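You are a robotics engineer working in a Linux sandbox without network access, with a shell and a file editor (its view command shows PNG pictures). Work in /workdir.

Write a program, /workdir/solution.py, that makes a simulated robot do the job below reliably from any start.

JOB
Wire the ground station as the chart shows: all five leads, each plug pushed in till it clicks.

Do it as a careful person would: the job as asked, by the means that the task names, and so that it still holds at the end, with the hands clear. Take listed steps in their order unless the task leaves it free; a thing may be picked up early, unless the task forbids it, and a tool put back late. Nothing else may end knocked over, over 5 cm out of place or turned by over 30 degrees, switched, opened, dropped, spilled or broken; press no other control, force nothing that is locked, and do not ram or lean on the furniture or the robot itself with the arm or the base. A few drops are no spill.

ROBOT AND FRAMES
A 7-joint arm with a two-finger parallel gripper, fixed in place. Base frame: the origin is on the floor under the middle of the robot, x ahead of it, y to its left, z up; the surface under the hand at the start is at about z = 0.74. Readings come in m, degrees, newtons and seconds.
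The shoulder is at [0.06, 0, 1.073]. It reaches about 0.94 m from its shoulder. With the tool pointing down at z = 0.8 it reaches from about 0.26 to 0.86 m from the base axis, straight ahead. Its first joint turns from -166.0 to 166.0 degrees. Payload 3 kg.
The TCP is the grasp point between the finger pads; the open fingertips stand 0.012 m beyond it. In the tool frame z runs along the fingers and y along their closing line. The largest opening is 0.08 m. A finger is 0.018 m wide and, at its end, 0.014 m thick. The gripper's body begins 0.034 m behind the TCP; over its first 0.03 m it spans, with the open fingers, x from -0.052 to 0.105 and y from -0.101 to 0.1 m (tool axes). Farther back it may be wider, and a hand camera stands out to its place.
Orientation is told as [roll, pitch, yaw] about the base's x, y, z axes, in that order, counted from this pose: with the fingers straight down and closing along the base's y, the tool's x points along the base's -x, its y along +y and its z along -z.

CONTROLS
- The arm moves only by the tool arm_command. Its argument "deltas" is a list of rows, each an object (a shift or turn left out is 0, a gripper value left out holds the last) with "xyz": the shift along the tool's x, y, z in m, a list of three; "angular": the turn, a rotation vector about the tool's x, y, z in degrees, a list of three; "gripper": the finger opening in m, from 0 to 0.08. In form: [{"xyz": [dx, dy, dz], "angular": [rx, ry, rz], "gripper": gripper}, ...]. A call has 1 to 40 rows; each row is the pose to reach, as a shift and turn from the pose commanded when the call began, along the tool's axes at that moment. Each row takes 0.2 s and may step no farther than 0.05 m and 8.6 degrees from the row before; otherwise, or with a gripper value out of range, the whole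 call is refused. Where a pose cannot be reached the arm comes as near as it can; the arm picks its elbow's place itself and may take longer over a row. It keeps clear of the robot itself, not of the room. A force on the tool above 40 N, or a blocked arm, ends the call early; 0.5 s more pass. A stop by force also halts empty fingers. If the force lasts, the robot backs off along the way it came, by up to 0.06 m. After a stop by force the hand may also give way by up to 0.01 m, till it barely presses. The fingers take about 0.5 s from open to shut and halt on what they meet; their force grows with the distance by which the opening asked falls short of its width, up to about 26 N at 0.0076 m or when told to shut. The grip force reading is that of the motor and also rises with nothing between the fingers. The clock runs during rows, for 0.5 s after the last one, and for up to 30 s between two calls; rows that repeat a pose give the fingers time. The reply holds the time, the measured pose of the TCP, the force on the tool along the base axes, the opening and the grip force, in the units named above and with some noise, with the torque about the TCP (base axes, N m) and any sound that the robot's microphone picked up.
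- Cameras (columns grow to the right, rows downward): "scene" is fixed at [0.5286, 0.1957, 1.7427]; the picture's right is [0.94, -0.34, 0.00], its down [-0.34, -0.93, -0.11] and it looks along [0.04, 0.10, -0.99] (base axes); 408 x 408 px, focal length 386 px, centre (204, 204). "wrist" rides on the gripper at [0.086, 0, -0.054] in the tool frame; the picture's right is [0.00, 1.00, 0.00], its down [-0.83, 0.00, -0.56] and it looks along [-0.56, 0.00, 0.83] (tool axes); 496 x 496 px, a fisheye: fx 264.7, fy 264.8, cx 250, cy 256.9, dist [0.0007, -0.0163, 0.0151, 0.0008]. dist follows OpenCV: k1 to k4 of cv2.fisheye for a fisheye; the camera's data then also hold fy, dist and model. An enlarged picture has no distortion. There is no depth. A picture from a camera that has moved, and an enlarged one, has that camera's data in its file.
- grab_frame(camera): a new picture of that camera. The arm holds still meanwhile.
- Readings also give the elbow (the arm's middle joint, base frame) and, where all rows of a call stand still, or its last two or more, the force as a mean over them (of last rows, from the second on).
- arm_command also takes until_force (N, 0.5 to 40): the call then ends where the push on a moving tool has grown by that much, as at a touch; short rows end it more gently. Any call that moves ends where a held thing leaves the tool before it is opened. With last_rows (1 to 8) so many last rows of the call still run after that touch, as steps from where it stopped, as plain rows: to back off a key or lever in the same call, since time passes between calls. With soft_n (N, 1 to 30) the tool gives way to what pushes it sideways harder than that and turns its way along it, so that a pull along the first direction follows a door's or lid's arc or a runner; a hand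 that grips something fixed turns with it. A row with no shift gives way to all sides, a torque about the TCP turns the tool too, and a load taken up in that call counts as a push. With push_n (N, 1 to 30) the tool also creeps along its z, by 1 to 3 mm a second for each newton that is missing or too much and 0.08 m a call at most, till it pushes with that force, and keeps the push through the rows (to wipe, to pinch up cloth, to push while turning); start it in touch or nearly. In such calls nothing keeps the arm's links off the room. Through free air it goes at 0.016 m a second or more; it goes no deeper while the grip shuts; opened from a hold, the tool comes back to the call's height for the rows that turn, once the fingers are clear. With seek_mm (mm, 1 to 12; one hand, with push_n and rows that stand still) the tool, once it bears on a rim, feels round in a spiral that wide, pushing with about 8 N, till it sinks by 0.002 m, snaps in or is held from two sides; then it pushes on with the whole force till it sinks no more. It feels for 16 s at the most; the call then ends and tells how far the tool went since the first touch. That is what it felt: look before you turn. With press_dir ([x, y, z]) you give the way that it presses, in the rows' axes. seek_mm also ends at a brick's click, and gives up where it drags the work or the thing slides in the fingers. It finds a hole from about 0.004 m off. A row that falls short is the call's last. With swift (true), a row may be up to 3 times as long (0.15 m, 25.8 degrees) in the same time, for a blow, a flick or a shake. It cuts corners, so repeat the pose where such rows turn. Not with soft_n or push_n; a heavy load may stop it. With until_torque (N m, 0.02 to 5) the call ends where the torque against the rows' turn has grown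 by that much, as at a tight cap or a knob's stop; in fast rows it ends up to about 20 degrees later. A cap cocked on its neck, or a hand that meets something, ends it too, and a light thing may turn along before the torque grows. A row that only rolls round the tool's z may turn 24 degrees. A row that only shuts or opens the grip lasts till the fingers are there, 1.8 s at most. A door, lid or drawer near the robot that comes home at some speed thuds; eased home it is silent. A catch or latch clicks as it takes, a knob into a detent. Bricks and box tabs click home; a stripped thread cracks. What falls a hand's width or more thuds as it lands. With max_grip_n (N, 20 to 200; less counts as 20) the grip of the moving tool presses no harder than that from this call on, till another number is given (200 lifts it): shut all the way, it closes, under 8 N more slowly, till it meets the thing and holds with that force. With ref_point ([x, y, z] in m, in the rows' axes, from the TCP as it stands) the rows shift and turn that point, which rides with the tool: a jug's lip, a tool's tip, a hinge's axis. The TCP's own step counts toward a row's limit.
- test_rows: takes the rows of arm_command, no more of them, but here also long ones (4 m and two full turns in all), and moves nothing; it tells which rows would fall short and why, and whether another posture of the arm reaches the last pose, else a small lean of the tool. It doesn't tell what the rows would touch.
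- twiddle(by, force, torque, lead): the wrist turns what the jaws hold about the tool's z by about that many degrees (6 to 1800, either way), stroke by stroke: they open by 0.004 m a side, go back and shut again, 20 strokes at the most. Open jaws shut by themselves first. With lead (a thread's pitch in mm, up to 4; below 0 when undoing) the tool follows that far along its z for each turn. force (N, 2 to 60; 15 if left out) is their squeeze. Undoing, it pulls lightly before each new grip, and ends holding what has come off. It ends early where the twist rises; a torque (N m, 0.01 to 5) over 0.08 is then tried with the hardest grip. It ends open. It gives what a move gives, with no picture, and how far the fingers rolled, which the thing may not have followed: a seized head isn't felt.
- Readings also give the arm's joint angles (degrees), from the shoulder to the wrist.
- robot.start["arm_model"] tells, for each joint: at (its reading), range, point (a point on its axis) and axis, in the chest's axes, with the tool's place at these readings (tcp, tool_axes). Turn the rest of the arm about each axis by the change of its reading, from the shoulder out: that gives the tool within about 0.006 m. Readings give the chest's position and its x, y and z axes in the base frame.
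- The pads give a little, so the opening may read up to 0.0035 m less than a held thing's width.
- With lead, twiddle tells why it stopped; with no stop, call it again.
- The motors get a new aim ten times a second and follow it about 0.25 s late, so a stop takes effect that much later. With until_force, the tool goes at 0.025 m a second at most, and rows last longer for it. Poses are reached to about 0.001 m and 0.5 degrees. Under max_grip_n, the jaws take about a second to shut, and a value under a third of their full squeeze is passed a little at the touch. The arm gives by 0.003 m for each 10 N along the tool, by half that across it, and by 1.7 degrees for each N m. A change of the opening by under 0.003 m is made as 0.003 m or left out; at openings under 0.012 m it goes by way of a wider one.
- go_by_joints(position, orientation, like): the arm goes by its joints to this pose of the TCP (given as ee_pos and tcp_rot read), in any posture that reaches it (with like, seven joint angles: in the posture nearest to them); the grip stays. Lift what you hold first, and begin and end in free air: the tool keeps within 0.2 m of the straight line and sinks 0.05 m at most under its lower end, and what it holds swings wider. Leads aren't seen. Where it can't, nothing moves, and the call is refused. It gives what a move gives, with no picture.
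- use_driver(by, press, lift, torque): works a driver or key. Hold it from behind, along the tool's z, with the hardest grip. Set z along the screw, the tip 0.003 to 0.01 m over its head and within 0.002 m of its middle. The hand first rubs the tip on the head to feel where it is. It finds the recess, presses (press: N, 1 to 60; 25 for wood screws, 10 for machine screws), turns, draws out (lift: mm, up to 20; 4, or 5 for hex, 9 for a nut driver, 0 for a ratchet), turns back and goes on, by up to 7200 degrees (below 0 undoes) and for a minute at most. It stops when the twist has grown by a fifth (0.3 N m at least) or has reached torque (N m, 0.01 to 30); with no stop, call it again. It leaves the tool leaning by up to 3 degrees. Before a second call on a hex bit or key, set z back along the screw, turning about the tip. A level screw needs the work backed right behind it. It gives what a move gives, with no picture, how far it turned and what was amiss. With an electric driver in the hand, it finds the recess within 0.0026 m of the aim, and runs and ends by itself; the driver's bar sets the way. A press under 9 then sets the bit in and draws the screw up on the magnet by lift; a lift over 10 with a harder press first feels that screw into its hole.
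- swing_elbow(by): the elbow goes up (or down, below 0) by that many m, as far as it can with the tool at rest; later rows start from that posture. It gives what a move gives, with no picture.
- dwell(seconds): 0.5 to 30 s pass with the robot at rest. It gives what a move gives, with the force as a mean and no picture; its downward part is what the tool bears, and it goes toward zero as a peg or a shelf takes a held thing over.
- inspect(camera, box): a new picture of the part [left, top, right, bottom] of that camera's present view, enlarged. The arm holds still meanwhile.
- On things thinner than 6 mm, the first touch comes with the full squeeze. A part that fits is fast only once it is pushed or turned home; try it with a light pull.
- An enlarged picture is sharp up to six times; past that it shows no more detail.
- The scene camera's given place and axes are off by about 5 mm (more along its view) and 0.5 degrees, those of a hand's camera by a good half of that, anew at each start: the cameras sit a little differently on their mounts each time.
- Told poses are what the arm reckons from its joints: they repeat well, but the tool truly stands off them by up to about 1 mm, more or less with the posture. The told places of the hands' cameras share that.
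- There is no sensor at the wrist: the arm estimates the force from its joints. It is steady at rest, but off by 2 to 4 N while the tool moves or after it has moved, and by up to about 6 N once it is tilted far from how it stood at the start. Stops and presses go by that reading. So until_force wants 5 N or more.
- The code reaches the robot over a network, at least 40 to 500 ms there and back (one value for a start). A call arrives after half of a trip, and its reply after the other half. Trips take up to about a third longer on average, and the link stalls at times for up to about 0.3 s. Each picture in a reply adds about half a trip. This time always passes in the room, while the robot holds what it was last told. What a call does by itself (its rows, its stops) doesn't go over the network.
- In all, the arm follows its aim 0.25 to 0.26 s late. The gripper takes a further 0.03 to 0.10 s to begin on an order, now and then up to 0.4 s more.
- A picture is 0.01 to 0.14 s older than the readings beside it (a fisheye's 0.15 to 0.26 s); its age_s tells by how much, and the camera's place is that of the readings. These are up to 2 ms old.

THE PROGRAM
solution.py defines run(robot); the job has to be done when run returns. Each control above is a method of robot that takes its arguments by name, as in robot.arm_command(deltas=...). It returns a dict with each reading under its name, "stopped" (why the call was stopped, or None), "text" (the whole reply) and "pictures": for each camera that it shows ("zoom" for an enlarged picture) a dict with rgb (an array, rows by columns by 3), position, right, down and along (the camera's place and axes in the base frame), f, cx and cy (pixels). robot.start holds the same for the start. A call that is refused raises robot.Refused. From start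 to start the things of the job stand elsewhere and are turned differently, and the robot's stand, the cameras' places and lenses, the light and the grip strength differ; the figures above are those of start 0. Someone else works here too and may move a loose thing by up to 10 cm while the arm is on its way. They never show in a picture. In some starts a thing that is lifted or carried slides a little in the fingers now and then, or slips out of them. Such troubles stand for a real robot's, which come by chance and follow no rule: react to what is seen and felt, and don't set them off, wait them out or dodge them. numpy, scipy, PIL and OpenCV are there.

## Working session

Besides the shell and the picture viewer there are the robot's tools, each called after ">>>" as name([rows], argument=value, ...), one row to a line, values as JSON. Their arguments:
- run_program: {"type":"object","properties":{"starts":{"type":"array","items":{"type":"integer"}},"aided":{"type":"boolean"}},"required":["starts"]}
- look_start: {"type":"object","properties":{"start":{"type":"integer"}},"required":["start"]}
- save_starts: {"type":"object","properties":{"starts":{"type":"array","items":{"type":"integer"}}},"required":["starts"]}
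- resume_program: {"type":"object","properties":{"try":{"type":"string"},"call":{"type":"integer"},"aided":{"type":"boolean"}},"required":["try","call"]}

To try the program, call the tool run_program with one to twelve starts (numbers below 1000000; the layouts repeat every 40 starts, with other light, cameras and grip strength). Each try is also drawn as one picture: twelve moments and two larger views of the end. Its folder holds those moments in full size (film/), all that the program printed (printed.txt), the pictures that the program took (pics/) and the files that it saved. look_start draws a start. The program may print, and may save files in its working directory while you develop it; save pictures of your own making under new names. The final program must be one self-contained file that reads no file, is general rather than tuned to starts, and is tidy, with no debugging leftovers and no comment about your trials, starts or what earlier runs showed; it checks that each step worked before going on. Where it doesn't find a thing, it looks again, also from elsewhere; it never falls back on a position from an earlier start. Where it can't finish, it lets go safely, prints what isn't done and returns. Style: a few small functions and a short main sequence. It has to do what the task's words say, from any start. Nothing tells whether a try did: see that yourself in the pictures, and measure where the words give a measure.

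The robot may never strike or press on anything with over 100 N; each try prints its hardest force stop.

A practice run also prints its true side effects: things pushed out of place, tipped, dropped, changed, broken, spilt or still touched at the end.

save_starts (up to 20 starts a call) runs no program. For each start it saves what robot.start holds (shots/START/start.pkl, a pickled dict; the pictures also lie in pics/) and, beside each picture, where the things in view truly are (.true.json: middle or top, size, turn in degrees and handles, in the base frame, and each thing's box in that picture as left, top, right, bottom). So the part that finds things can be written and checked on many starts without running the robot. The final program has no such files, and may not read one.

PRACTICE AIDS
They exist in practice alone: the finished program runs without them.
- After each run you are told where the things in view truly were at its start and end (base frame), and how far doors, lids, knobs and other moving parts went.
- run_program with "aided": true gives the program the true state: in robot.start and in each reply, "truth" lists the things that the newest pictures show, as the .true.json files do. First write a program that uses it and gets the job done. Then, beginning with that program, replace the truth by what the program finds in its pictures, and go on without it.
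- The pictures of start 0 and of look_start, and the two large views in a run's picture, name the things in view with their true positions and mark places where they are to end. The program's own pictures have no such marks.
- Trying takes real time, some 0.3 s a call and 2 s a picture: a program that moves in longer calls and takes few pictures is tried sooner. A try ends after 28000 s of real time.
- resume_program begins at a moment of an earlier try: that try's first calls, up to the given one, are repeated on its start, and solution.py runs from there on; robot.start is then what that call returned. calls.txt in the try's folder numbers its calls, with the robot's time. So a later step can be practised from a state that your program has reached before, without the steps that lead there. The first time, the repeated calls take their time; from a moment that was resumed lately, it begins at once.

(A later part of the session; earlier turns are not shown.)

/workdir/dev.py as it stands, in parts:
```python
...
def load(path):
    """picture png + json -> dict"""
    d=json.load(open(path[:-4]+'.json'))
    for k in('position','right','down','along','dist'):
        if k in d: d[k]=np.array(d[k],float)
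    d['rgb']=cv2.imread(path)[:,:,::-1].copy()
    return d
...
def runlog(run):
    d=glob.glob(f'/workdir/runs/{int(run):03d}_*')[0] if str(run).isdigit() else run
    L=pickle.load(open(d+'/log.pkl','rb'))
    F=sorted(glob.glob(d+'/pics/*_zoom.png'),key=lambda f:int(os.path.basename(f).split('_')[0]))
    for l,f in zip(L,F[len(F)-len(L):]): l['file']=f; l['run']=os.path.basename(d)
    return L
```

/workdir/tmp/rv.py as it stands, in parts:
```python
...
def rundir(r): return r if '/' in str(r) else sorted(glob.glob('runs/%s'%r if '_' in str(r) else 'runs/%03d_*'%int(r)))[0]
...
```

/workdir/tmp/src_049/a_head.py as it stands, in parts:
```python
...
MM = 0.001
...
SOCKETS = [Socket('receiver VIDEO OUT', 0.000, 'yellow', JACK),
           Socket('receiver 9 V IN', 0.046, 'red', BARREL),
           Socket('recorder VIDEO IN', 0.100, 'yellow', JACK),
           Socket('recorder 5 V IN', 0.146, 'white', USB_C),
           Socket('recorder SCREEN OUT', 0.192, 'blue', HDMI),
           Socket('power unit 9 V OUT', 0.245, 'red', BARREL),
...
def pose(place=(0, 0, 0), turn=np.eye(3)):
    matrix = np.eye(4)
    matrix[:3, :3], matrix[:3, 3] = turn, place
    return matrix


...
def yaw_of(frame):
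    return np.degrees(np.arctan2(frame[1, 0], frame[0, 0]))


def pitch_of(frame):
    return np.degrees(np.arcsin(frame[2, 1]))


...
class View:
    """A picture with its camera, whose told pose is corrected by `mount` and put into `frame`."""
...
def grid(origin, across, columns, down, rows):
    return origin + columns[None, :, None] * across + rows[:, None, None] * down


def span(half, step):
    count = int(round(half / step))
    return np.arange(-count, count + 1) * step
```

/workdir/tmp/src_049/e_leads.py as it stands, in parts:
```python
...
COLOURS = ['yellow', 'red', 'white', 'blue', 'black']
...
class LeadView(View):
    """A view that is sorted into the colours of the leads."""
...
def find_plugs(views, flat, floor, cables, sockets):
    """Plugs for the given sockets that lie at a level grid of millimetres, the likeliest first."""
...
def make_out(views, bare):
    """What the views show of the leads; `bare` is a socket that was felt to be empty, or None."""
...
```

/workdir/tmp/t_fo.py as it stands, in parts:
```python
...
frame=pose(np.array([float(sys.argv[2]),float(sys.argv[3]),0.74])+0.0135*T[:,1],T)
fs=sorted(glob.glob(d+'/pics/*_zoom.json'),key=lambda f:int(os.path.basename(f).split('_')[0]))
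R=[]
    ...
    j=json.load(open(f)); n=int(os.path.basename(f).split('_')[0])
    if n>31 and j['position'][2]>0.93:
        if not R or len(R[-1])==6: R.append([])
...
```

```bash
cd /workdir && cat > tmp/t_g.py <<'EOF'
import glob,re,collections,numpy as np
ok=collections.defaultdict(list); miss=[]
for d in sorted(glob.glob('runs/04[1-4]_*')+glob.glob('runs/051_*')):
    if d.endswith('041_start139'): continue
    for l in open(d+'/lines.txt'):
        m=re.search(r' (\d) (whi|blu) \(.*\| dz \S+ F\S+ gap (\S+)( MISS)? \|',l)
        if not m or 'CABLE' in l: continue
        if l.strip().endswith('OK'): ok[m[1]].append(float(m[3]))
        else: miss.append((d[5:],m[1],float(m[3]),'miss' if m[4] else 'pus' if 'pus' in l else ''))
for k,v in sorted(ok.items()): print(k,len(v),np.percentile(v,[0,3,50,97,100]))
print([(a[-3:],b,c,e) for a,b,c,e in miss])
EOF
python3 tmp/t_g.py
```

```text
3 46 [-1.5   -1.1   -0.8   -0.635 -0.5  ]
4 49 [-1.1 -1.1 -0.8 -0.5 -0.5]
6 45 [-1.2   -1.    -0.8   -0.532 -0.5  ]
8 46 [-1.1 -1.  -0.8 -0.5 -0.5]
[('114', '3', -1.3, ''), ('133', '8', 8.7, 'miss'), ('147', '8', 5.6, 'miss'), ('184', '6', -0.6, ''), ('192', '8', 6.4, 'miss'), ('163', '6', 6.2, 'miss'), ('175', '8', 9.9, 'miss'), ('177', '3', -1.0, '')]
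```

```bash
cd /workdir && cat > tmp/t_hi.py <<'EOF'
from rv import *
import json,os
d=rundir('050_start231'); L=runlog(rundir('051_start231')); frame,mount=L[-1]['frame'],L[-1]['mount']
fs=sorted(glob.glob(d+'/pics/*_zoom.json'),key=lambda f:int(os.path.basename(f).split('_')[0]))
R=[]
for f in fs:
    j=json.load(open(f)); n=int(os.path.basename(f).split('_')[0])
    if n>31 and j['position'][2]>0.93:
        if not R or len(R[-1])==6: R.append([])
        R[-1].append(f[:-5]+'.png')
desc=lambda ps:[(p.colour[:3],*(p.pose[:3,3]*1e3).round().astype(int).tolist(),'h%d p%d s%.2f'%(yaw_of(p.pose),pitch_of(p.pose),p.score)) for p in ps]
for k in map(int,sys.argv[1:]):
    views=[LeadView(View(load(f),frame,mount)) for f in R[k]]
    t=time.time(); sc=make_out(views,None); print(k,'outs',[round(o*1e3,1) for o in sc.outs.values()][:4],desc(sc.plugs),'%.1fs'%(time.time()-t))
    field = grid(np.array([0.3, -0.15, 0]), X, span(0.38, MM), Y, span(0.15, MM))
    cables = {c: sc.points[sc.colours == c] for c in COLOURS}; floor=np.zeros(field.shape[:2],bool)
    for h in (15,25,35):
        t=time.time(); print('    ',h,desc(find_plugs(views,field+h*MM*Z,floor,cables,[s for s in SOCKETS if sc.outs[s]==np.inf])),'%.1fs'%(time.time()-t))
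EOF
./py tmp/t_hi.py 11 14 16 20 27 36
```

```text
11 outs [1.8, 1.8, inf, 0.3] [('yel', 78, -75, 5, 'h59 p-9 s0.93')] 1.9s
     15 [('yel', 79, -75, 7, 'h59 p-7 s0.79')] 0.6s
     25 [('yel', 12, -71, 24, 'h40 p2 s0.64')] 0.3s
     35 [('yel', 1, -17, 37, 'h-1 p6 s1.13')] 0.8s
14 outs [1.2, 2.5, inf, 3.2] [('yel', 91, -72, 7, 'h50 p-1 s0.91')] 3.5s
     15 [('yel', 92, -72, 9, 'h49 p3 s0.82')] 1.1s
     25 [('yel', 12, -73, 24, 'h40 p4 s0.63')] 0.4s
     35 [('yel', 0, -16, 36, 'h0 p6 s1.14')] 1.1s
16 outs [1.5, inf, inf, 5.4] [('red', 22, -68, 12, 'h-4 p-24 s0.82'), ('yel', 88, -138, 1, 'h-85 p-9 s0.75')] 1.9s
     15 [('red', 22, -69, 12, 'h-5 p-21 s0.96')] 0.4s
     25 [('yel', 107, -22, 29, 'h23 p6 s1.09'), ('red', 22, -69, 12, 'h-5 p-22 s0.74')] 0.9s
     35 [('yel', 0, -16, 37, 'h0 p4 s1.11'), ('red', 245, -16, 36, 'h1 p1 s1.10')] 1.2s
20 outs [2.3, 1.5, inf, 5.4] [('yel', 96, -134, 3, 'h-85 p-1 s0.75')] 2.0s
     15 [('yel', 9, -86, 17, 'h45 p2 s0.62')] 0.4s
     25 [('yel', 108, -21, 28, 'h26 p8 s1.13')] 0.6s
     35 [('yel', 0, -16, 36, 'h0 p3 s1.11')] 0.6s
27 outs [1.8, 1.2, inf, 4.5] [('yel', 89, -138, 1, 'h-105 p-8 s0.85')] 1.9s
     15 [('yel', 108, -21, 28, 'h26 p2 s0.65')] 0.6s
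     25 [('yel', 107, -20, 28, 'h26 p3 s1.17')] 1.0s
     35 [('yel', 0, -16, 36, 'h0 p5 s1.18')] 1.1s
36 outs [2.8, 1.5, inf, 5.4] [] 2.1s
     15 [('yel', 64, -137, 14, 'h-74 p-8 s0.73')] 0.8s
     25 [('yel', 107, -21, 27, 'h26 p11 s1.14')] 1.1s
     35 [('yel', 0, -17, 37, 'h0 p5 s1.05')] 1.2s
```

```bash
cd /workdir && cat > tmp/t_ord.py <<'EOF'
import glob,re,collections,numpy as np
by=collections.defaultdict(list)
for d in sorted(glob.glob('runs/04[1-4]_*')+glob.glob('runs/051_*')):
    s=''; fails=collections.Counter(); order=[]
    for l in open(d+'/lines.txt'):
        m=re.search(r' (\d) (whi|blu|red|yel|bla) \(',l)
        if not m: continue
        c={'whi':'W','blu':'B','red':'R','yel':'Y','bla':'K'}[m[2]]
        ok=l.strip().endswith('OK'); s+=(c if ok else c.lower())+('!' if 'pop' in l else '')
        if not ok: fails[c]+=1
        elif c not in order: order.append(c)
    print(d[5:],int(d.split('start')[1])%40,s[:60])
    for c in order:
        nb={'Y':'R','R':'YWB','W':'RB','B':'RWK','K':'B'}[c]
        by[c,sum(order.index(o)<order.index(c) for o in nb)].append(min(fails[c],8))
for k,v in sorted(by.items()): print(k,len(v),round(np.mean(v),2))
EOF
python3 tmp/t_ord.py
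```

```text
041_start102 22 YYWWBBKKrRR
041_start103 23 BBKkKWW!BRRYyY
041_start114 34 YYRRWwWBBKK
041_start119 39 YYWWBBkRRkKkK
041_start120 0 YYRRWWKkKBB
041_start133 13 YYKKBbbBWWrRrR
041_start139 19 KKBBYYRrRwWwW!BbBwwR!KrRwwwwwwwwwwwwww!Rw!wwWwwwww!w!wwbwBbB
041_start147 27 YYKKRRWWbBbbbbbbbB
041_start151 31 BBKkKWWYyYrrRrrrrrrR
041_start90 10 YYRRWWBBKK
041_start95 15 YyYWWKKRRbBB
041_start98 18 YYBBKRRkKWW
042_start160 0 WWRRYYBBKkK
042_start173 13 KKBByYYWrwW!BrRR
042_start179 19 WWRRBBKkKYyY
042_start184 24 YYBBWwWRRKK
042_start187 27 KKRRYyyYWWbBbbbbb!BbB
042_start191 31 KKRRWWBByYyyyyyyy!yYrrrR
042_start192 32 KBKWRRyYYbbBwW
042_start196 36 WWBBRRYyYkKkK
043_start161 1 BBWWRRYYKK
043_start162 2 YYBBWWRRKKbB
043_start163 3 YYRRWwWBBkKK
043_start164 4 YYBBRRWWKkK
043_start165 5 WWKRRkKYyYBB
043_start166 6 WWRRBBYYKK
043_start167 7 WWBBRRYYKkK
043_start168 8 BBYyYRRWwKkKwW
043_start169 9 WWBBRRYYKK
043_start170 10 RrRYYWWBBKK
043_start171 11 WWYYRRBBKK
043_start172 12 WWBBRRYYKkK
044_start174 14 YYWWBBRRKK
044_start175 15 YyYRRWWbBBKK
044_start176 16 YYWWRRKKBB
044_start177 17 YYBBRRWwWKK
044_start178 18 YYBBKkKRRWW
044_start180 20 YYRRWWKKBB
044_start181 21 YYBBKkKwWWrRrR
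044_start182 22 BBWWRRYYKkK
044_start183 23 WWBBRRYyYKkK
044_start185 25 BBKkKWRRYYwW
044_start186 26 KkKYyyYRRWWBb!WbB
044_start188 28 BBRRYyYWWkKkkkkkk!bBkkkkkkkK
051_start194 34 YYRRWWBBKkK
051_start231 31 KKBBRRWwWyYyyY!rR
('B', 0) 14 0.14
('B', 1) 13 0.54
('B', 2) 10 0.1
('B', 3) 9 2.0
('K', 0) 14 0.21
('K', 1) 32 0.91
('R', 0) 3 1.33
('R', 1) 15 0.07
('R', 2) 19 0.11
('R', 3) 9 1.67
('W', 0) 15 0.0
('W', 1) 23 0.3
('W', 2) 8 1.5
('Y', 0) 27 0.26
('Y', 1) 19 1.05
```

```bash
cd /workdir && ls && wc -l src/*.py && cat final.sh b.sh build.sh
```

```text
b.sh
base0.py
base1.py
build.sh
dev.py
final.sh
last.sh
pics
py
runs
shots
solution.py
src
start0
tmp
  115 src/a_head.py
   67 src/aided1.py
  121 src/b_arm.py
   45 src/c_station.py
   21 src/collect.py
  128 src/d_survey.py
   43 src/dbg.py
   37 src/dbg2.py
  297 src/e_leads.py
  177 src/f_plan.py
  303 src/g_act.py
    3 src/p1.py
   10 src/probe.py
    1 src/quiet.py
   14 src/res.py
   14 src/res194.py
   14 src/res231.py
   10 src/t3.py
   38 src/t4.py
   29 src/test2.py
    1 src/verbose.py
    2 src/xflat.py
   36 src/xroll.py
 1526 total
#!/bin/bash
cd /workdir/src; cat a_head.py b_arm.py c_station.py d_survey.py e_leads.py f_plan.py g_act.py | grep -v '^ *report(' > ../solution.py; cd ..; python3 -c "import solution"; wc -l solution.py; awk 'length>120' solution.py; python3 -m pyflakes solution.py 2>/dev/null
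#!/bin/bash
cd /workdir; ./build.sh a_head b_arm c_station d_survey e_leads f_plan g_act dbg dbg2 ${1:-quiet}
#!/bin/bash
cd /workdir/src; cat "${@/%/.py}" > ../solution.py; cd ..; python3 -c "import solution"
```

```bash
cd /workdir && cat src/a_head.py src/b_arm.py
```

```text
"""Wires the ground station: five leads, each plug pushed into its socket till it clicks.

Lengths are in metres and angles in degrees. Past the survey, everything is planned in the
station's frame: the origin lies on the table under the first socket, x runs along the row of
boxes, y into their front and z up. A heading of 0 points straight at that front.
"""
import copy
import itertools
import re
from collections import namedtuple

import cv2
import numpy as np
from scipy import ndimage
from scipy.optimize import least_squares
from scipy.spatial.transform import Rotation

MM = 0.001
X, Y, Z = np.eye(3)
TABLE, SHOULDER = 0.74, np.array([0.06, 0, 1.073])

# Kinds of plug: its body, its metal nose, and the white bezel of the socket that takes it.
Kind = namedtuple('Kind', 'round width height body nose nose_width nose_height bezel')
JACK = Kind(True, 10 * MM, 10 * MM, 27 * MM, 13 * MM, 3.5 * MM, 3.5 * MM, (12.2 * MM, 12.2 * MM))
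BARREL = Kind(True, 11 * MM, 11 * MM, 28 * MM, 9 * MM, 5.5 * MM, 5.5 * MM, (13.2 * MM, 13.2 * MM))
USB_C = Kind(False, 13 * MM, 8 * MM, 23 * MM, 6.5 * MM, 8.3 * MM, 2.5 * MM, (15.3 * MM, 10.2 * MM))
USB_A = Kind(False, 17 * MM, 9 * MM, 27 * MM, 8.5 * MM, 12 * MM, 4.5 * MM, (19.2 * MM, 11.2 * MM))
HDMI = Kind(False, 21 * MM, 11 * MM, 29 * MM, 8.5 * MM, 14 * MM, 4.5 * MM, (23.4 * MM, 13.3 * MM))
RELIEF, CABLE = 9 * MM, 4 * MM

# The chart: each socket, its place along the row, and the lead and plug that it gets.
Socket = namedtuple('Socket', 'name x colour kind')
SOCKETS = [Socket('receiver VIDEO OUT', 0.000, 'yellow', JACK),
           Socket('receiver 9 V IN', 0.046, 'red', BARREL),
           Socket('recorder VIDEO IN', 0.100, 'yellow', JACK),
           Socket('recorder 5 V IN', 0.146, 'white', USB_C),
           Socket('recorder SCREEN OUT', 0.192, 'blue', HDMI),
           Socket('power unit 9 V OUT', 0.245, 'red', BARREL),
           Socket('power unit 5 V OUT', 0.291, 'white', USB_A),
           Socket('power unit 12 V OUT', 0.337, 'black', BARREL),
           Socket('monitor SCREEN IN', 0.398, 'blue', HDMI),
           Socket('monitor 12 V IN', 0.450, 'black', BARREL)]
SOCKET_Z, BOX_TOP, BOX_DEPTH = 0.036, 0.062, 0.064
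BOXES = {'red': (-0.025, 0.071), 'grey': (0.076, 0.216), 'green': (0.221, 0.361),
         'black': (0.366, 0.481)}


# ---------------------------------------------------------------- frames and pictures

def pose(place=(0, 0, 0), turn=np.eye(3)):
    matrix = np.eye(4)
    matrix[:3, :3], matrix[:3, 3] = turn, place
    return matrix


def euler(order, *angles):
    return Rotation.from_euler(order, np.squeeze(angles), degrees=True).as_matrix()


def apply(matrix, points):
    return np.asarray(points) @ matrix[:3, :3].T + matrix[:3, 3]


def yaw_of(frame):
    return np.degrees(np.arctan2(frame[1, 0], frame[0, 0]))


def pitch_of(frame):
    return np.degrees(np.arcsin(frame[2, 1]))


def hand(place, heading=0.0, lean=0.0):
    """The tool's pose with the camera behind the fingers, which lean ahead along the heading."""
    return pose(place, euler('yz', -lean, heading + 90) @ np.diag([-1.0, 1.0, -1.0]))


def ramp(value, low, high):
    return np.clip((value - low) / (high - low), 0, 1)


class View:
    """A picture with its camera, whose told pose is corrected by `mount` and put into `frame`."""

    def __init__(self, picture, frame=np.eye(4), mount=np.eye(4)):
        self.picture = picture
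        axes = np.array([picture['right'], picture['down'], picture['along']]).T
        self.camera = np.linalg.inv(frame) @ pose(picture['position'], axes) @ mount
        self.eye = self.camera[:3, 3]

    def project(self, points):
        lens = self.picture
        local = (np.asarray(points) - self.eye) @ self.camera[:3, :3]
        if lens.get('model') == 'fisheye':
            radius = np.maximum(np.hypot(local[..., 0], local[..., 1]), 1e-9)
            angle = np.minimum(np.arctan2(radius, local[..., 2]), 1.5)
            scale = angle * np.polyval([*lens['dist'][::-1], 1], angle ** 2) / radius
        else:
            scale = 1 / np.maximum(local[..., 2], 1e-6)
        focal = np.array([lens['f'], lens.get('fy', lens['f'])])
        return local[..., :2] * scale[..., None] * focal + (lens['cx'], lens['cy'])

    def sample(self, points):
        """The colours seen at a grid of points, black where they lie outside the picture."""
        pixels = np.clip(self.project(points), -1e4, 1e4).astype(np.float32)
        return cv2.remap(self.picture['rgb'].astype(np.float32), pixels, None, cv2.INTER_LINEAR)


def grid(origin, across, columns, down, rows):
    return origin + columns[None, :, None] * across + rows[:, None, None] * down


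def span(half, step):
    count = int(round(half / step))
    return np.arange(-count, count + 1) * step


# ---------------------------------------------------------------- the arm

def heading_of(tool):
    """The tool's heading, counted within the range that the wrist can turn through."""
    return (np.degrees(np.arctan2(-tool[1, 1], -tool[0, 1])) + 150) % 360 - 150


def between(start, end, step):
    """Poses from start to end, no farther apart than `step` and than a row may turn."""
    swing = heading_of(end) - heading_of(start)
    tilt = Rotation.from_matrix(start[:3, :3].T @ euler('z', -swing) @ end[:3, :3]).as_rotvec()
    shift = end[:3, 3] - start[:3, 3]
    turn = abs(swing) + np.degrees(np.linalg.norm(tilt))
    count = max(1, int(np.ceil(max(np.linalg.norm(shift) / step, turn / 8) - 1e-6)))
    return [pose(start[:3, 3] + part * shift, euler('z', part * swing) @ start[:3, :3]
                 @ Rotation.from_rotvec(part * tilt).as_matrix())
            for part in np.arange(1, count + 1) / count]


def shifted(tool, by):
    return pose(by) @ tool


class Arm:
    """Moves the tool and takes wrist pictures, in the frame of the station."""

    def __init__(self, robot):
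        self.robot, self.reading = robot, robot.start
        self.frame, self.mount, self.tip = np.eye(4), np.eye(4), np.eye(4)
        self.command = self.measured
        self.lens = robot.start['pictures']['wrist']
        self.camera = np.linalg.inv(self.command) @ View(self.lens).camera
        self.heard = []

    @property
    def told(self):
        turn = euler('xyz', self.reading['tcp_rot']) @ np.diag([-1.0, 1.0, -1.0])
        return pose(self.reading['ee_pos'], turn)

    @property
    def measured(self):
        return np.linalg.inv(self.frame) @ self.told @ self.tip

    @property
    def gap(self):
        return self.reading['finger_gap']

    def calibrate(self, frame, mount, tip):
        """Sets the station's frame, and how the camera and the fingers are off their told poses."""
        self.command = np.linalg.inv(frame) @ self.frame @ self.command @ np.linalg.inv(self.tip) @ tip
        self.frame, self.mount, self.tip = frame, mount, tip

    def overreach(self, tool):
        """How far the wrist would lie beyond the arm's reach, and the way out from the shoulder."""
        tool = self.frame @ tool
        outward = (tool[:3, 3] - SHOULDER) * (1, 1, 0)
        outward /= np.linalg.norm(outward)
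        aside = outward - (outward @ tool[:3, 2]) * tool[:3, 2]
        wrist = tool[:3, 3] - 0.207 * tool[:3, 2] - 0.088 * aside / np.linalg.norm(aside)
        return np.linalg.norm(wrist - SHOULDER) - 0.708, outward @ self.frame[:3, :3]

    def within_reach(self, tool):
        excess, outward = self.overreach(tool)
        return shifted(tool, -max(excess, 0) * outward)

    def listen(self, reply):
        """Notes the sounds of plugs: a snap as one goes home, a pop as one comes out."""
        for line in reply['text'].splitlines():
            if line.startswith('heard'):
                self.heard += re.findall('snap|pop', line)
        return reply

    def send(self, path, grip=None, **options):
        """One call along the path; tells whether it ran to its end."""
        steps = [self.tip @ np.linalg.inv(self.command) @ point @ np.linalg.inv(self.tip) for point in path]
        rows = [{'xyz': step[:3, 3].tolist(),
                 'angular': Rotation.from_matrix(step[:3, :3]).as_rotvec(degrees=True).tolist()}
                for step in steps]
        if grip is not None:
            rows = [dict(row, gripper=float(grip)) for row in rows]
        self.reading = self.listen(self.robot.arm_command(deltas=rows, **options))
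        ended = self.reading['stopped'] or 'out of reach' in self.reading['text']
        self.command = self.measured if ended else path[-1]
        return not ended

    def move(self, *targets, step=0.03, rest=0, **options):
        """Goes through the targets and stays for `rest` rows; tells whether nothing stopped it."""
        path = [self.command]
        for target in targets:
            path += between(path[-1], target, step)
        path = path[1:] + [path[-1]] * rest
        return all(self.send(path[first:first + 20], **options) for first in range(0, len(path), 20))

    def trim(self, target, within=0.3 * MM):
        """Takes out what the tool's measured place is still off the target."""
        for _ in range(3):
            error = target[:3, 3] - self.measured[:3, 3]
            if not within < np.linalg.norm(error) < 5 * MM:
                break
            self.move(shifted(self.command, error), rest=1)

    def view(self, picture):
        return View(picture, self.frame, self.mount)

    def look(self, points):
        """An enlarged wrist picture of the given points."""
        camera = self.told @ self.camera
        lens = dict(self.lens, position=camera[:3, 3], right=camera[:3, 0], down=camera[:3, 1],
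                    along=camera[:3, 2])
        pixels = self.view(lens).project(np.reshape(points, (-1, 3)))
        size = np.array(lens['rgb'].shape[1::-1]) - 1
        half = np.clip(np.ptp(pixels, axis=0).max() / 2, 42, size.min() // 2)
        middle = np.clip((pixels.min(0) + pixels.max(0)) / 2, half, size - half)
        box = [int(value) for value in (*(middle - half), *(middle + half))]
        return self.view(self.listen(self.robot.inspect(camera='wrist', box=box))['pictures']['zoom'])


def corners(centre, half):
    return np.asarray(centre) + (np.indices((2, 2, 2)).reshape(3, -1).T * 2 - 1) * half
```

```bash
cd /workdir && cat src/e_leads.py src/f_plan.py
```

```text
# ---------------------------------------------------------------- seeing the leads

COLOURS = ['yellow', 'red', 'white', 'blue', 'black']


def shades(rgb):
    """Each pixel's lightness, and its blue and its red against its green, on a log scale."""
    red, green, blue = np.moveaxis(np.log(cv2.GaussianBlur(rgb.astype(np.float32), (0, 0), 0.6) + 8), -1, 0)
    return np.dstack([red, blue - green, red - green])


def against_table(rgb):
    """The shades less those of the bare wood round about."""
    full = shades(rgb)
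    small = full[::4, ::4]
    wood = (abs(small[..., 1] + 0.33) < 0.2) & (abs(small[..., 2] - 0.16) < 0.2) & (small[..., 0] > 4.5)
    table = middle = np.median(small[wood], 0) if wood.any() else np.float32([5.2, -0.3, 0.15])
    for _ in range(3):
        wood = (abs(small - table) < (0.45, 0.09, 0.07)).all(2)[..., None].astype(np.float32)
        weight = cv2.GaussianBlur(wood, (0, 0), 7)[..., None]
        table = (cv2.GaussianBlur(small * wood, (0, 0), 7) + 0.01 * middle) / (weight + 0.01)
    return full - cv2.resize(table, full.shape[1::-1])


def lead_colours(rgb):
    """How much each pixel looks like each of the leads."""
    light, blue, red = np.moveaxis(against_table(rgb), -1, 0)
    cool = blue - red
    reddish, bluish = ramp(red, 0.15, 0.55), ramp(cool, 0.5, 0.7)
    yellowish = ramp(blue, -0.15, -0.52) * ramp(red, 0.35, 0.2) * ramp(light, -0.7, -0.5)
    pale = ramp(cool, 0.1, 0.24) * ramp(light, -0.5, -0.3)
    dark = ramp(2.5 * cool - light, 0.5, 0.85) * ramp(light, -0.3, -0.5) * ramp(cool, -0.2, -0.05)
    return np.array([yellowish, reddish, pale * (1 - bluish), bluish, dark * (1 - bluish)], np.float32)


class LeadView(View):
    """A view that is sorted into the colours of the leads."""

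    def __init__(self, view):
        self.picture, self.camera, self.eye = view.picture, view.camera, view.eye
        self.colours = lead_colours(self.picture['rgb'])

    def likeness(self, points):
        """For each colour, how much of it is seen at a grid of points; NaN outside the picture."""
        pixels = np.clip(self.project(points), -1e4, 1e4).astype(np.float32)
        return np.array([cv2.remap(layer, pixels, None, cv2.INTER_LINEAR, borderValue=np.nan)
                         for layer in self.colours])


def agreed(views, points):
    """The mean likeness over the views that show each point, and the least sign of any lead."""
    seen = np.array([view.likeness(points) for view in views])
    count = np.isfinite(seen[:, 0]).sum(0)
    least = np.nan_to_num(seen.sum(1), nan=9).min(0)
    return np.nansum(seen, 0) / np.maximum(count, 1), np.where(count > 1, least, 0)


def carve(views, flat, floor):
    """Points over a level grid that every view shows as part of a lead, and the colour of each."""
    points, colours = [], []
    for height in np.arange(2, 48, 3) * MM:
        layer = flat + height * Z
        mean, least = agreed(views, layer)
        solid = (least > 0.45) & (mean.max(0) > 0.55) & (layer[..., 1] < -0.004 - 0.55 * height)
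        solid &= ~(floor & (mean.argmax(0) == COLOURS.index('black')))
        points.append(layer[solid])
        colours.append(ndimage.uniform_filter(mean * solid, (1, 3, 3)).argmax(0)[solid])
    return np.vstack(points), np.array(COLOURS)[np.concatenate(colours)]


# A plug's pose has its origin in the middle of its body, and its y axis out through its nose.
Plug = namedtuple('Plug', 'colour kind pose score')


def propped(plug):
    """Whether its cable holds the plug up off the table."""
    return abs(pitch_of(plug.pose)) > 8 or plug.pose[2, 3] > 0.011


def plug_parts(kind):
    """Points whose hulls make up a plug's body and its strain relief."""
    turn = np.linspace(0, 2 * np.pi, 16, endpoint=False)
    circle = np.outer(np.cos(turn), X) + np.outer(np.sin(turn), Z)
    half, edge = np.array([kind.width, kind.body, kind.height]) / 2, 1.4 * MM
    if kind.round:
        body = [circle * (half[0] - less) + side * (half[1] - edge + less) * Y
                for side in (-1, 1) for less in (0, edge)]
    else:
        body = [corners((0, 0, 0), half - 0.6 * edge * (1 - axis)) for axis in (X, Y, Z)]
    relief = [circle * 3.5 * MM - half[1] * Y, circle * 2.7 * MM - (half[1] + RELIEF) * Y]
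    return np.vstack(body), np.vstack(relief)


def silhouette(view, parts, place):
    mask = np.zeros(view.colours.shape[1:], np.uint8)
    for part in parts:
        pixels = np.clip(view.project(apply(place, part)), -1e3, 2e3)
        cv2.fillConvexPoly(mask, cv2.convexHull(np.int32(pixels * 16)), 255, cv2.LINE_8, 4)
    return mask


def taken_in(evidence, mask):
    return cv2.mean(evidence, mask)[0] * cv2.countNonZero(mask)


def showing(views, plug):
    return [view for view in views if np.isfinite(view.likeness(plug.pose[None, None, :3, 3])).all()]


def climb(score, steps):
    """Climbs from zero to a peak of the score, by ever smaller steps."""
    x = np.zeros(steps.shape[1])
    best = score(x)
    for size in (2, 1, 0.5, 0.25):
        for _ in range(8):
            trials = x + size * np.vstack([steps, -steps])
            scores = [score(trial) for trial in trials]
            if max(scores) <= best:
                break
            x, best = trials[np.argmax(scores)], max(scores)
    return x


def refine_plug(views, plug):
    """Fits a loose plug's place, height, heading and pitch to the views that show it."""
    views, parts = showing(views, plug), plug_parts(plug.kind)
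    evidence = []
    for view in views:
        own = view.colours[COLOURS.index(plug.colour)]
        table = np.clip(1 - 0.7 * view.colours.sum(0) - 0.3 * own, 0, 1)
        evidence.append((own - table) / max(cv2.countNonZero(silhouette(view, parts, plug.pose)), 1))

    def place(x):
        return plug.pose @ pose(x[:3] * MM, euler('ZX', x[3], x[4]))

    def score(x):
        trial = place(x)
        return sum(taken_in(signs, silhouette(view, parts, trial)) for view, signs in zip(views, evidence))

    sight = np.mean([view.eye for view in views], 0) - plug.pose[:3, 3]
    sight = sight @ plug.pose[:3, :3] / sight[2]
    steps = [(1, 0, 0, 0, 0), (0, 1, 0, 0, 0), (*sight, 0, 0), (0, 0, 0, 3, 0), (0, 0, 0, 0, 4), (*-sight, 0, 4)]
    return plug._replace(pose=place(climb(score, np.array(steps))))


def best_outline(views, plug, parts, moves):
    """Of the given moves of a plug, the one that lays its parts' outline on its colour's edges."""
    views, edges = showing(views, plug), []
    for view in views:
        own = view.colours[COLOURS.index(plug.colour)]
        blur = MM * view.picture['f'] / np.linalg.norm(plug.pose[:3, 3] - view.eye)
        edges.append(own - cv2.GaussianBlur(own, (0, 0), blur))
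    return max(moves, key=lambda move: sum(taken_in(signs, silhouette(view, parts, plug.pose @ move))
                                           for view, signs in zip(views, edges)))


def seated(socket):
    return Plug(socket.colour, socket.kind, pose(mouth(socket) - socket.kind.body / 2 * Y), 1)


def stands_out(views, points, socket):
    """How far out or askew the plug at a socket seems; infinite if none is there."""
    tail = points - mouth(socket) + (socket.kind.body + 6 * MM) * Y
    if np.sum((abs(tail) < (0.007, 0.009, 0.007)).all(1)) < 25:
        return np.inf
    aside, _, up = tail[(abs(tail) < (0.014, 0.009, 0.012)).all(1)].mean(0)
    plug, parts, front = seated(socket), plug_parts(socket.kind), socket.kind.body / 2 * Y
    drawn = best_outline(views, plug, parts, [pose(-out * Y) for out in np.arange(0, 6, 0.25) * MM])
    swung = best_outline(views, plug, parts, [pose(front, euler('z', turn)) @ pose(-front) for turn in range(-12, 13)])
    return max(-drawn[1, 3], 0.45 * MM * abs(yaw_of(swung)), 0.7 * abs(aside), 0.7 * abs(up - 2 * MM) - 1.5 * MM)


def plug_stencil(kind):
    """Points on and about a lying plug, with weights for showing its colour there."""
    wide, long = kind.width / 2, kind.body / 2
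    along = np.linspace(-0.85, 0.85, 7) * long
    groups = [(1.0, [(x * (wide - 1.5 * MM), y) for x in (-1, 0, 1) for y in along]),
              (0.3, [(0, -long - y * MM) for y in (2, 5, 8, 11, 14)]),
              (-0.5, [(x * (wide + 2.5 * MM), y) for x in (-1, 1) for y in along]),
              (-0.4, [(x * wide, long + y * MM) for x in (-0.8, 0.8) for y in (3, 6)]
               + [(0, long + kind.nose + y * MM) for y in (3, 6, 9)]),
              (-0.2, [(x * max(wide - MM, 5.5 * MM), -long - y * MM) for x in (-1, 1) for y in (4, 8)])]
    return (np.array([point for _, points in groups for point in points]),
            np.array([weight / len(points) for weight, points in groups for _ in points]))


def find_plugs(views, flat, floor, cables, sockets):
    """Plugs for the given sockets that lie at a level grid of millimetres, the likeliest first."""
    mean = agreed(views, flat)[0] * (flat[..., 1] < -0.008)
    mean[COLOURS.index('black'), floor] = 0
    headings, found = np.arange(-180, 180, 5), []
    for colour, kind in dict.fromkeys((socket.colour, socket.kind) for socket in sockets):
        own = mean[COLOURS.index(colour)]
        likeness = np.pad(own + 0.4 * np.clip(mean.sum(0) - own, 0, 1), 40)
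        cells = np.argwhere((cv2.blur(own, (7, 7)) > 0.5) & (cv2.blur(own, (41, 41)) < 0.6))
        points, weights = plug_stencil(kind)
        offsets = np.rint([points @ euler('z', heading)[:2, :2].T / MM for heading in headings]).astype(int) + 40
        scores = np.array([likeness[cells[:, :1] + offset[:, 1], cells[:, 1:] + offset[:, 0]] @ weights
                           for offset in offsets])
        while scores.size and scores.max() > 0.6:
            turn, cell = np.unravel_index(scores.argmax(), scores.shape)
            place = pose(flat[tuple(cells[cell])], euler('z', headings[turn]))
            found.append(facing(cables[colour], Plug(colour, kind, place, scores.max())))
            scores[:, np.linalg.norm(cells - cells[cell], axis=1) < 4] = 0
    plugs = []
    for plug in sorted(found, key=lambda plug: -plug.score):
        wanted = sum(fits(plug, socket) for socket in sockets) > sum(fits(plug, other) for other in plugs)
        if wanted and not any(overlap(other, plug) for other in plugs):
            plug = refine_plug(views, plug)
            if not any(overlap(other, plug) for other in plugs):
                plugs.append(plug)
    return plugs


def fits(plug, other):
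    return (plug.colour, plug.kind) == (other.colour, other.kind)


def overlap(plug, other):
    """Whether the two are sightings of one plug."""
    across, along, _ = apply(np.linalg.inv(plug.pose), other.pose[:3, 3])
    return (plug.colour == other.colour and abs(across) < plug.kind.width / 2 + 3 * MM
            and abs(along) < plug.kind.body / 2 + 8 * MM)


def follow_cable(points, plug):
    """Poses along the plug's cable, a centimetre apart, as far as it can be followed."""
    place = apply(plug.pose, -(plug.kind.body / 2 + RELIEF - 3 * MM) * Y)
    heading, poses = yaw_of(plug.pose), []
    for _ in range(14):
        near = points[np.linalg.norm((points - place)[:, :2], axis=1) < 0.02]
        support = {}
        for turn in range(-24, 25, 4):
            across, along, _ = ((near - place) @ euler('z', heading + turn)).T
            ahead = (abs(across) < 2.5 * MM) & (along < -4 * MM) & (along > -0.017)
            weight = len(np.unique((near[ahead, :2] / MM).round(), axis=0)) * (1 - abs(turn) / 100)
            support[weight] = heading + turn, near[ahead, 2]
        if max(support) < 3:
            break
        heading, heights = support[max(support)]
        place = place - 0.01 * euler('z', heading) @ Y
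        place[2] = CABLE / 2 if heights.min() < 3 * MM else np.median(heights)
        poses.append(pose(place, euler('z', heading)))
    return poses


def facing(points, plug):
    """The plug with its tail where its cable leaves; it scores less if a cable leaves at both ends."""
    turned = plug._replace(pose=plug.pose @ pose(-4 * MM * Y, euler('z', 180)))
    behind, ahead = (len(follow_cable(points, each)) for each in (plug, turned))
    plug = turned if ahead > behind + 2 else plug
    return plug._replace(score=plug.score - 0.08 * np.clip(min(behind, ahead) - 1, 0, 3))


# The leads as points with colours, the loose plugs, and how far out each socket's plug stands.
Scene = namedtuple('Scene', 'points colours plugs outs')


def scan(arm, shift):
    """Looks over the table in a zigzag, which `shift` moves back and aside."""
    stops = [(-0.01 + 0.105 * count, *((-0.12, -5) if count % 2 else (-0.06, -15))) for count in range(6)]
    views = []
    for x, y, lean in stops if arm.command[0, 3] < 0.25 else stops[::-1]:
        arm.move(arm.within_reach(hand((x + shift / 2, y - shift, 0.18), 0, lean)), rest=1, step=0.045, grip=0.06)
        middle, half = np.clip(1.15 * x - 0.02, 0.06, 0.52), 0.15 + abs(shift)
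        views.append(LeadView(arm.look([(middle - half, -0.12, 0), (middle + half, -0.12, 0),
                                        (middle, -0.1 - half, 0), (middle, 0, 0.03)])))
    return views


def make_out(views, bare):
    """What the views show of the leads; `bare` is a socket that was felt to be empty, or None."""
    field = grid(np.array([0.3, -0.15, 0]), X, span(0.38, MM), Y, span(0.15, MM))
    no_wood = (agreed(views, field)[0].sum(0) > 0.5) & (field[..., 1] < -0.012)
    floor = ndimage.maximum_filter(ndimage.minimum_filter(no_wood, 33), 75)
    points, colours = carve(views, field[::2, ::2], floor[::2, ::2])
    cables = {colour: points[colours == colour] for colour in COLOURS}
    outs = {socket: np.inf if socket == bare else stands_out(views, cables[socket.colour], socket)
            for socket in SOCKETS}
    empty = [socket for socket in SOCKETS if outs[socket] == np.inf]
    return Scene(points, colours, find_plugs(views, field + 5 * MM * Z, floor, cables, empty), outs)


def lost_ends(scene):
    """Stand-ins for the plugs that are not seen, where their cables lie farthest out of the way."""
    ends = []
    for socket in SOCKETS:
        low = scene.points[(scene.colours == socket.colour) & (scene.points[:, 2] < 0.012)]
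        if (scene.outs[socket] == np.inf and len(low) > 50
                and not any(fits(plug, socket) for plug in scene.plugs + ends)):
            end = low[np.linalg.norm(low - np.clip(low, (0.05, -0.22, 0), (0.5, -0.1, 1)), axis=1).argmax()]
            plugs = [Plug(socket.colour, socket.kind, pose(end, euler('z', heading)) @ pose(-0.01 * Y), 0)
                     for heading in range(0, 360, 20)]
            ends.append(max(plugs, key=lambda plug: len(follow_cable(low, plug))))
    return ends


# ---------------------------------------------------------------- choosing a grasp

# The fingers come down at `entry` and go on to `tool`; they take the plug itself or its cable.
Grasp = namedtuple('Grasp', 'cost plug tool entry opening by_cable')
FINGER_HALF, FINGER_THICK, FINGERTIP = 9 * MM, 14 * MM, 12 * MM
RIM = np.array([corner for along in np.linspace(-1, 1, 25)
                for corner in ((along, 1, 0), (along, -1, 0), (1, along, 0), (-1, along, 0))])
PALM = MM * np.vstack([RIM * (21, 102, 0) + (0, 0, -34), RIM * (12, 17, 0) + (-41, 0, -46),
                       RIM * (17, 14, 0) + (92, 0, -51)])
# Ways in: how far from the grasp the fingers come down, and whether they slide from there over the lead.
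SLIDES = ([(side * far * Y, False) for side in (-1, 1) for far in (0.014, 0.026)]
          + [(far * euler('z', angle) @ Y, True) for angle in range(0, 360, 45) for far in (0.016, 0.03)])


def walls(scene):
    """What the hand must keep off: the left, right, front and top of each fixed thing."""
    plugs = [(socket.x - socket.kind.width / 2 - 2 * MM, socket.x + socket.kind.width / 2 + 2 * MM,
              -socket.kind.body - RELIEF - 3 * MM, SOCKET_Z + socket.kind.height / 2 + MM)
             for socket in SOCKETS if scene.outs[socket] < np.inf]
    return np.array([(-0.028, 0.484, -3 * MM, BOX_TOP + 1.5 * MM), (-0.1, 1, 0.049, 1), (0.73, 1, -0.08, 1)]
                    + plugs)


def has_room(arm, fixed, tool, opening):
    """Whether the arm reaches that pose with its hand clear of the fixed things."""
    fingers = [RIM * (FINGER_HALF, opening / 2 + FINGER_THICK + flare, 0) + (FINGERTIP - 3.5 * flare) * Z
               for flare in (0, 5 * MM, 11 * MM)]
    x, y, z = apply(tool, np.vstack([PALM, *fingers])).T[..., None]
    left, right, front, top = fixed.T
    return (-125 < heading_of(tool) < 195 and arm.overreach(tool)[0] < 0
            and not np.any((x > left) & (x < right) & (y > front) & (z < top)))


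def low_hand(place, heading, lean):
    """The hand with the lowest corner of its fingertips just over the place."""
    tilt = np.radians(lean)
    return hand(place + (FINGERTIP * np.cos(tilt) + FINGER_HALF * np.sin(tilt) + 0.8 * MM) * Z, heading, lean)


def lean_of(tool):
    return np.degrees(np.arcsin(-tool[2, 0]))


def crowding(points, place, heading, opening, margin=1.5 * MM):
    """For each point, how surely it lies under or between fingers that come down at the place."""
    across, along, _ = ((points - place) @ euler('z', heading)).T
    inside = np.minimum(FINGER_HALF - abs(along), opening / 2 + FINGER_THICK - abs(across))
    return ramp(inside, -margin, margin)


def way_in(points, place, top, heading, opening):
    """The cost and the start of the best way in: straight down, or pushing aside what hangs over."""
    there = crowding(points, place, heading, opening) * (points[:, 2] > place[2] + MM)
    ways = [(0.4 * there.sum(), np.zeros(3))]
    for offset, over in SLIDES if ways[0][0] > 1.5 else []:
        offset = euler('z', heading) @ offset + max((top + 2.5 * MM if over else 5 * MM) - place[2], 0) * Z
        low = points[:, 2] < place[2] + offset[2] + MM
        blocked = there[low].sum() + crowding(points[~low], place + offset, heading, opening).sum()
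        ways.append((1 + 50 * np.linalg.norm(offset) + 0.4 * blocked, offset))
    return sorted(ways, key=lambda way: way[0])


def strangers(scene, plug, strip, half_width, within=0.07):
    """The points round about a strip of the plug's lead, less those of the strip itself."""
    across, along, _ = apply(np.linalg.inv(strip), scene.points).T
    own = (abs(across) < half_width + 3 * MM) & (scene.colours == plug.colour)
    nose = apply(np.linalg.inv(plug.pose), scene.points) - (0, plug.kind.body / 2 + 3 * MM, 0)
    metal = (abs(nose) < (plug.kind.nose_width / 2 + 3 * MM, plug.kind.nose, 8 * MM)).all(1)
    return scene.points[(np.hypot(across, along) < within) & ~own & ~metal]


def grasps(arm, scene, plug, socket):
    """Ways to take the plug, and ways to pinch its cable so as to draw it clear."""
    fixed, width = walls(scene), plug.kind.width
    spots = []
    points = strangers(scene, plug, plug.pose, width / 2)
    for along, rise, skew in itertools.product((-3, 0, -7), (0, 4.3), (0, -10, 10, -20, 20, -32, 32)):
        place = apply(plug.pose, along * MM * Y) * (1, 1, 0) + rise * MM * Z
        cost = abs(along + 2) / 4 + (skew / 16) ** 2 + 0.7 * rise + 20 * max(0.9 - plug.score, 0)
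        spots.append((cost, points, place, max(plug.pose[2, 3], 5 * MM) + plug.kind.height / 2, yaw_of(plug.pose),
                      skew, width, False))
    for count, spot in enumerate(follow_cable(scene.points[scene.colours == plug.colour], plug)[1:11]):
        points, place = strangers(scene, plug, spot, CABLE / 2), spot[:3, 3] * (1, 1, 0)
        place[2] = max(spot[2, 3] - 7 * MM, -0.3 * MM)
        spots += [(6 + 0.4 * count + abs(skew) / 20, points, place, spot[2, 3] + CABLE, yaw_of(spot),
                   skew, CABLE + 3 * MM, True) for skew in (0, -20, 20, -40, 40)]
    for cost, points, place, top, heading, skew, width, by_cable in spots:
        slant = np.radians(abs(skew))
        opening = width / np.cos(slant) + 2 * FINGER_HALF * np.tan(slant) + 6 * MM
        for lean in (0, 3, 6, 10, 13):
            tool = low_hand(place, heading + skew, lean)
            at_socket = hand(mouth(socket) + (0, -0.008, 0.007), 0, lean)
            if has_room(arm, fixed, tool, opening) and (by_cable or arm.overreach(at_socket)[0] < 0):
                ways = way_in(points, place, top, heading + skew, opening)
                extra, offset = next(way for way in ways if has_room(arm, fixed, shifted(tool, way[1]), opening))
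                yield Grasp(cost + extra + (lean / 8) ** 2, plug, tool, shifted(tool, offset), opening, by_cable)
                break


def pairings(scene):
    """Each loose plug with its socket, such that a lead with like ends does not cross itself."""
    for socket in SOCKETS:
        sockets = [other for other in SOCKETS if fits(socket, other) and scene.outs[other] == np.inf]
        plugs = [plug for plug in scene.plugs if fits(plug, socket)]
        if plugs and socket in sockets:
            rightward = sum(plug.pose[:3, 0] for plug in plugs) + 0.5 * X
            plugs.sort(key=lambda plug: apply(plug.pose, -0.07 * Y) @ rightward)
            yield plugs[min(sockets.index(socket), len(plugs) - 1)], socket


def drawback(scene, plug, socket):
    """How much harder this plug, if it goes in next, makes the rest of the job.

    Its lead will hang over the plugs under its arch, and sweep others along on its way there.
    """
    other = next(other for other in SOCKETS if other.colour == socket.colour and other != socket)
    part = np.linspace(0, 1, 60)
    arch = np.c_[socket.x + (other.x - socket.x) * part ** 2 * (3 - 2 * part), -0.03 - 0.57 * part * (1 - part)]
    covered = sum(ramp(np.linalg.norm(arch - loose.pose[:2, 3], axis=1).min(), 0.035, 0.015)
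                  for loose in scene.plugs if loose.colour != plug.colour)
    if scene.outs[other] < np.inf:
        return 2 * covered
    middle = np.mean([loose.pose[:2, 3] for loose in scene.plugs if loose.colour == plug.colour], 0)
    way = np.linalg.norm((middle - ((socket.x + other.x) / 2, 0)) * (0.6, 1))
    return 2 * covered + 70 * way + 15 * (other == SOCKETS[0]) + 5 * (other == SOCKETS[-1])


def choose(arm, scene, tried):
    """The best grasp and its socket; grasps like those already tried count as worse."""
    options = []
    for plug, socket in pairings(scene):
        cost = drawback(scene, plug, socket)
        for grasp in grasps(arm, scene, plug, socket):
            near = 0.03 if grasp.by_cable else 0.012
            again = sum(2.5 * ramp(np.linalg.norm((old.tool - grasp.tool)[:3, 3]), near, 0.003)
                        + 2 * (old.by_cable == grasp.by_cable and overlap(old.plug, plug))
                        for old in tried if old.plug.colour == plug.colour)
            options.append((cost + grasp.cost + again, grasp, socket))
    return min(options, key=lambda option: option[0], default=(0, None, None))[1:]


def pushed_along(points, start, move):
    """For each point, how far shut fingers would push it on a straight move."""
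    far = np.linalg.norm(move[:2])
    ahead, aside = ((points - start)[:, :2] @ [[move[0], -move[1]], [move[1], move[0]]] / far).T
    return (far + 0.012 - ahead) * ((ahead > 0) & (abs(aside) < 0.018))


def parking(arm, scene, plug, tool, tries, dragged):
    """A pose for the tool that brings the plug to a place where it is easy to take.

    The more tries it has taken, the farther the plug is brought. The farther back the cable is
    held, the more the plug follows only a pull along it.
    """
    fixed, least = walls(scene), 0.015 + 0.011 * (tries % 6)
    grip = np.linalg.inv(pose(plug.pose[:3, 3], euler('z', yaw_of(plug.pose)))) @ tool
    points = strangers(scene, plug, plug.pose, 0.012, 0.2)
    back = (tool - plug.pose)[:3, 3] * (1, 1, 0)
    trailing = ramp(np.linalg.norm(back), 0.025, 0.08)
    heading = yaw_of(plug.pose)
    heading -= np.clip(heading - np.clip(heading, -15, 15), -45, 45) * (1 - trailing)
    opening, options = plug.kind.width + 0.012, []
    for x, y in itertools.product(np.arange(0.01, 0.58, 0.01), np.arange(-0.2, -0.055, 0.01)):
        move = np.array([x, y, 0]) - plug.pose[:3, 3] * (1, 1, 0)
        far = np.linalg.norm(move)
        if least < far < (least + 0.065 if dragged else 0.16):
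            target = pose((x, y, plug.kind.height / 2), euler('z', heading)) @ grip
            if all(has_room(arm, fixed, each, opening) for each in (target, low_hand((x, y, 0), heading, 3))):
                cost = 30 * far + 0.1 * min(crowding(points, (x, y, 0), heading, opening, 0.012).sum(), 80)
                if dragged:
                    pushed = pushed_along(points, tool[:3, 3], (target - tool)[:3, 3])
                    cost += 0.3 * ramp(pushed, 0.012, 0.045).sum()
                    cost += 200 * trailing * (far - move @ back / np.linalg.norm(back))
                options.append((cost, target))
    return min(options, key=lambda option: option[0], default=(0, shifted(tool, -0.03 * Y)))[1]
```

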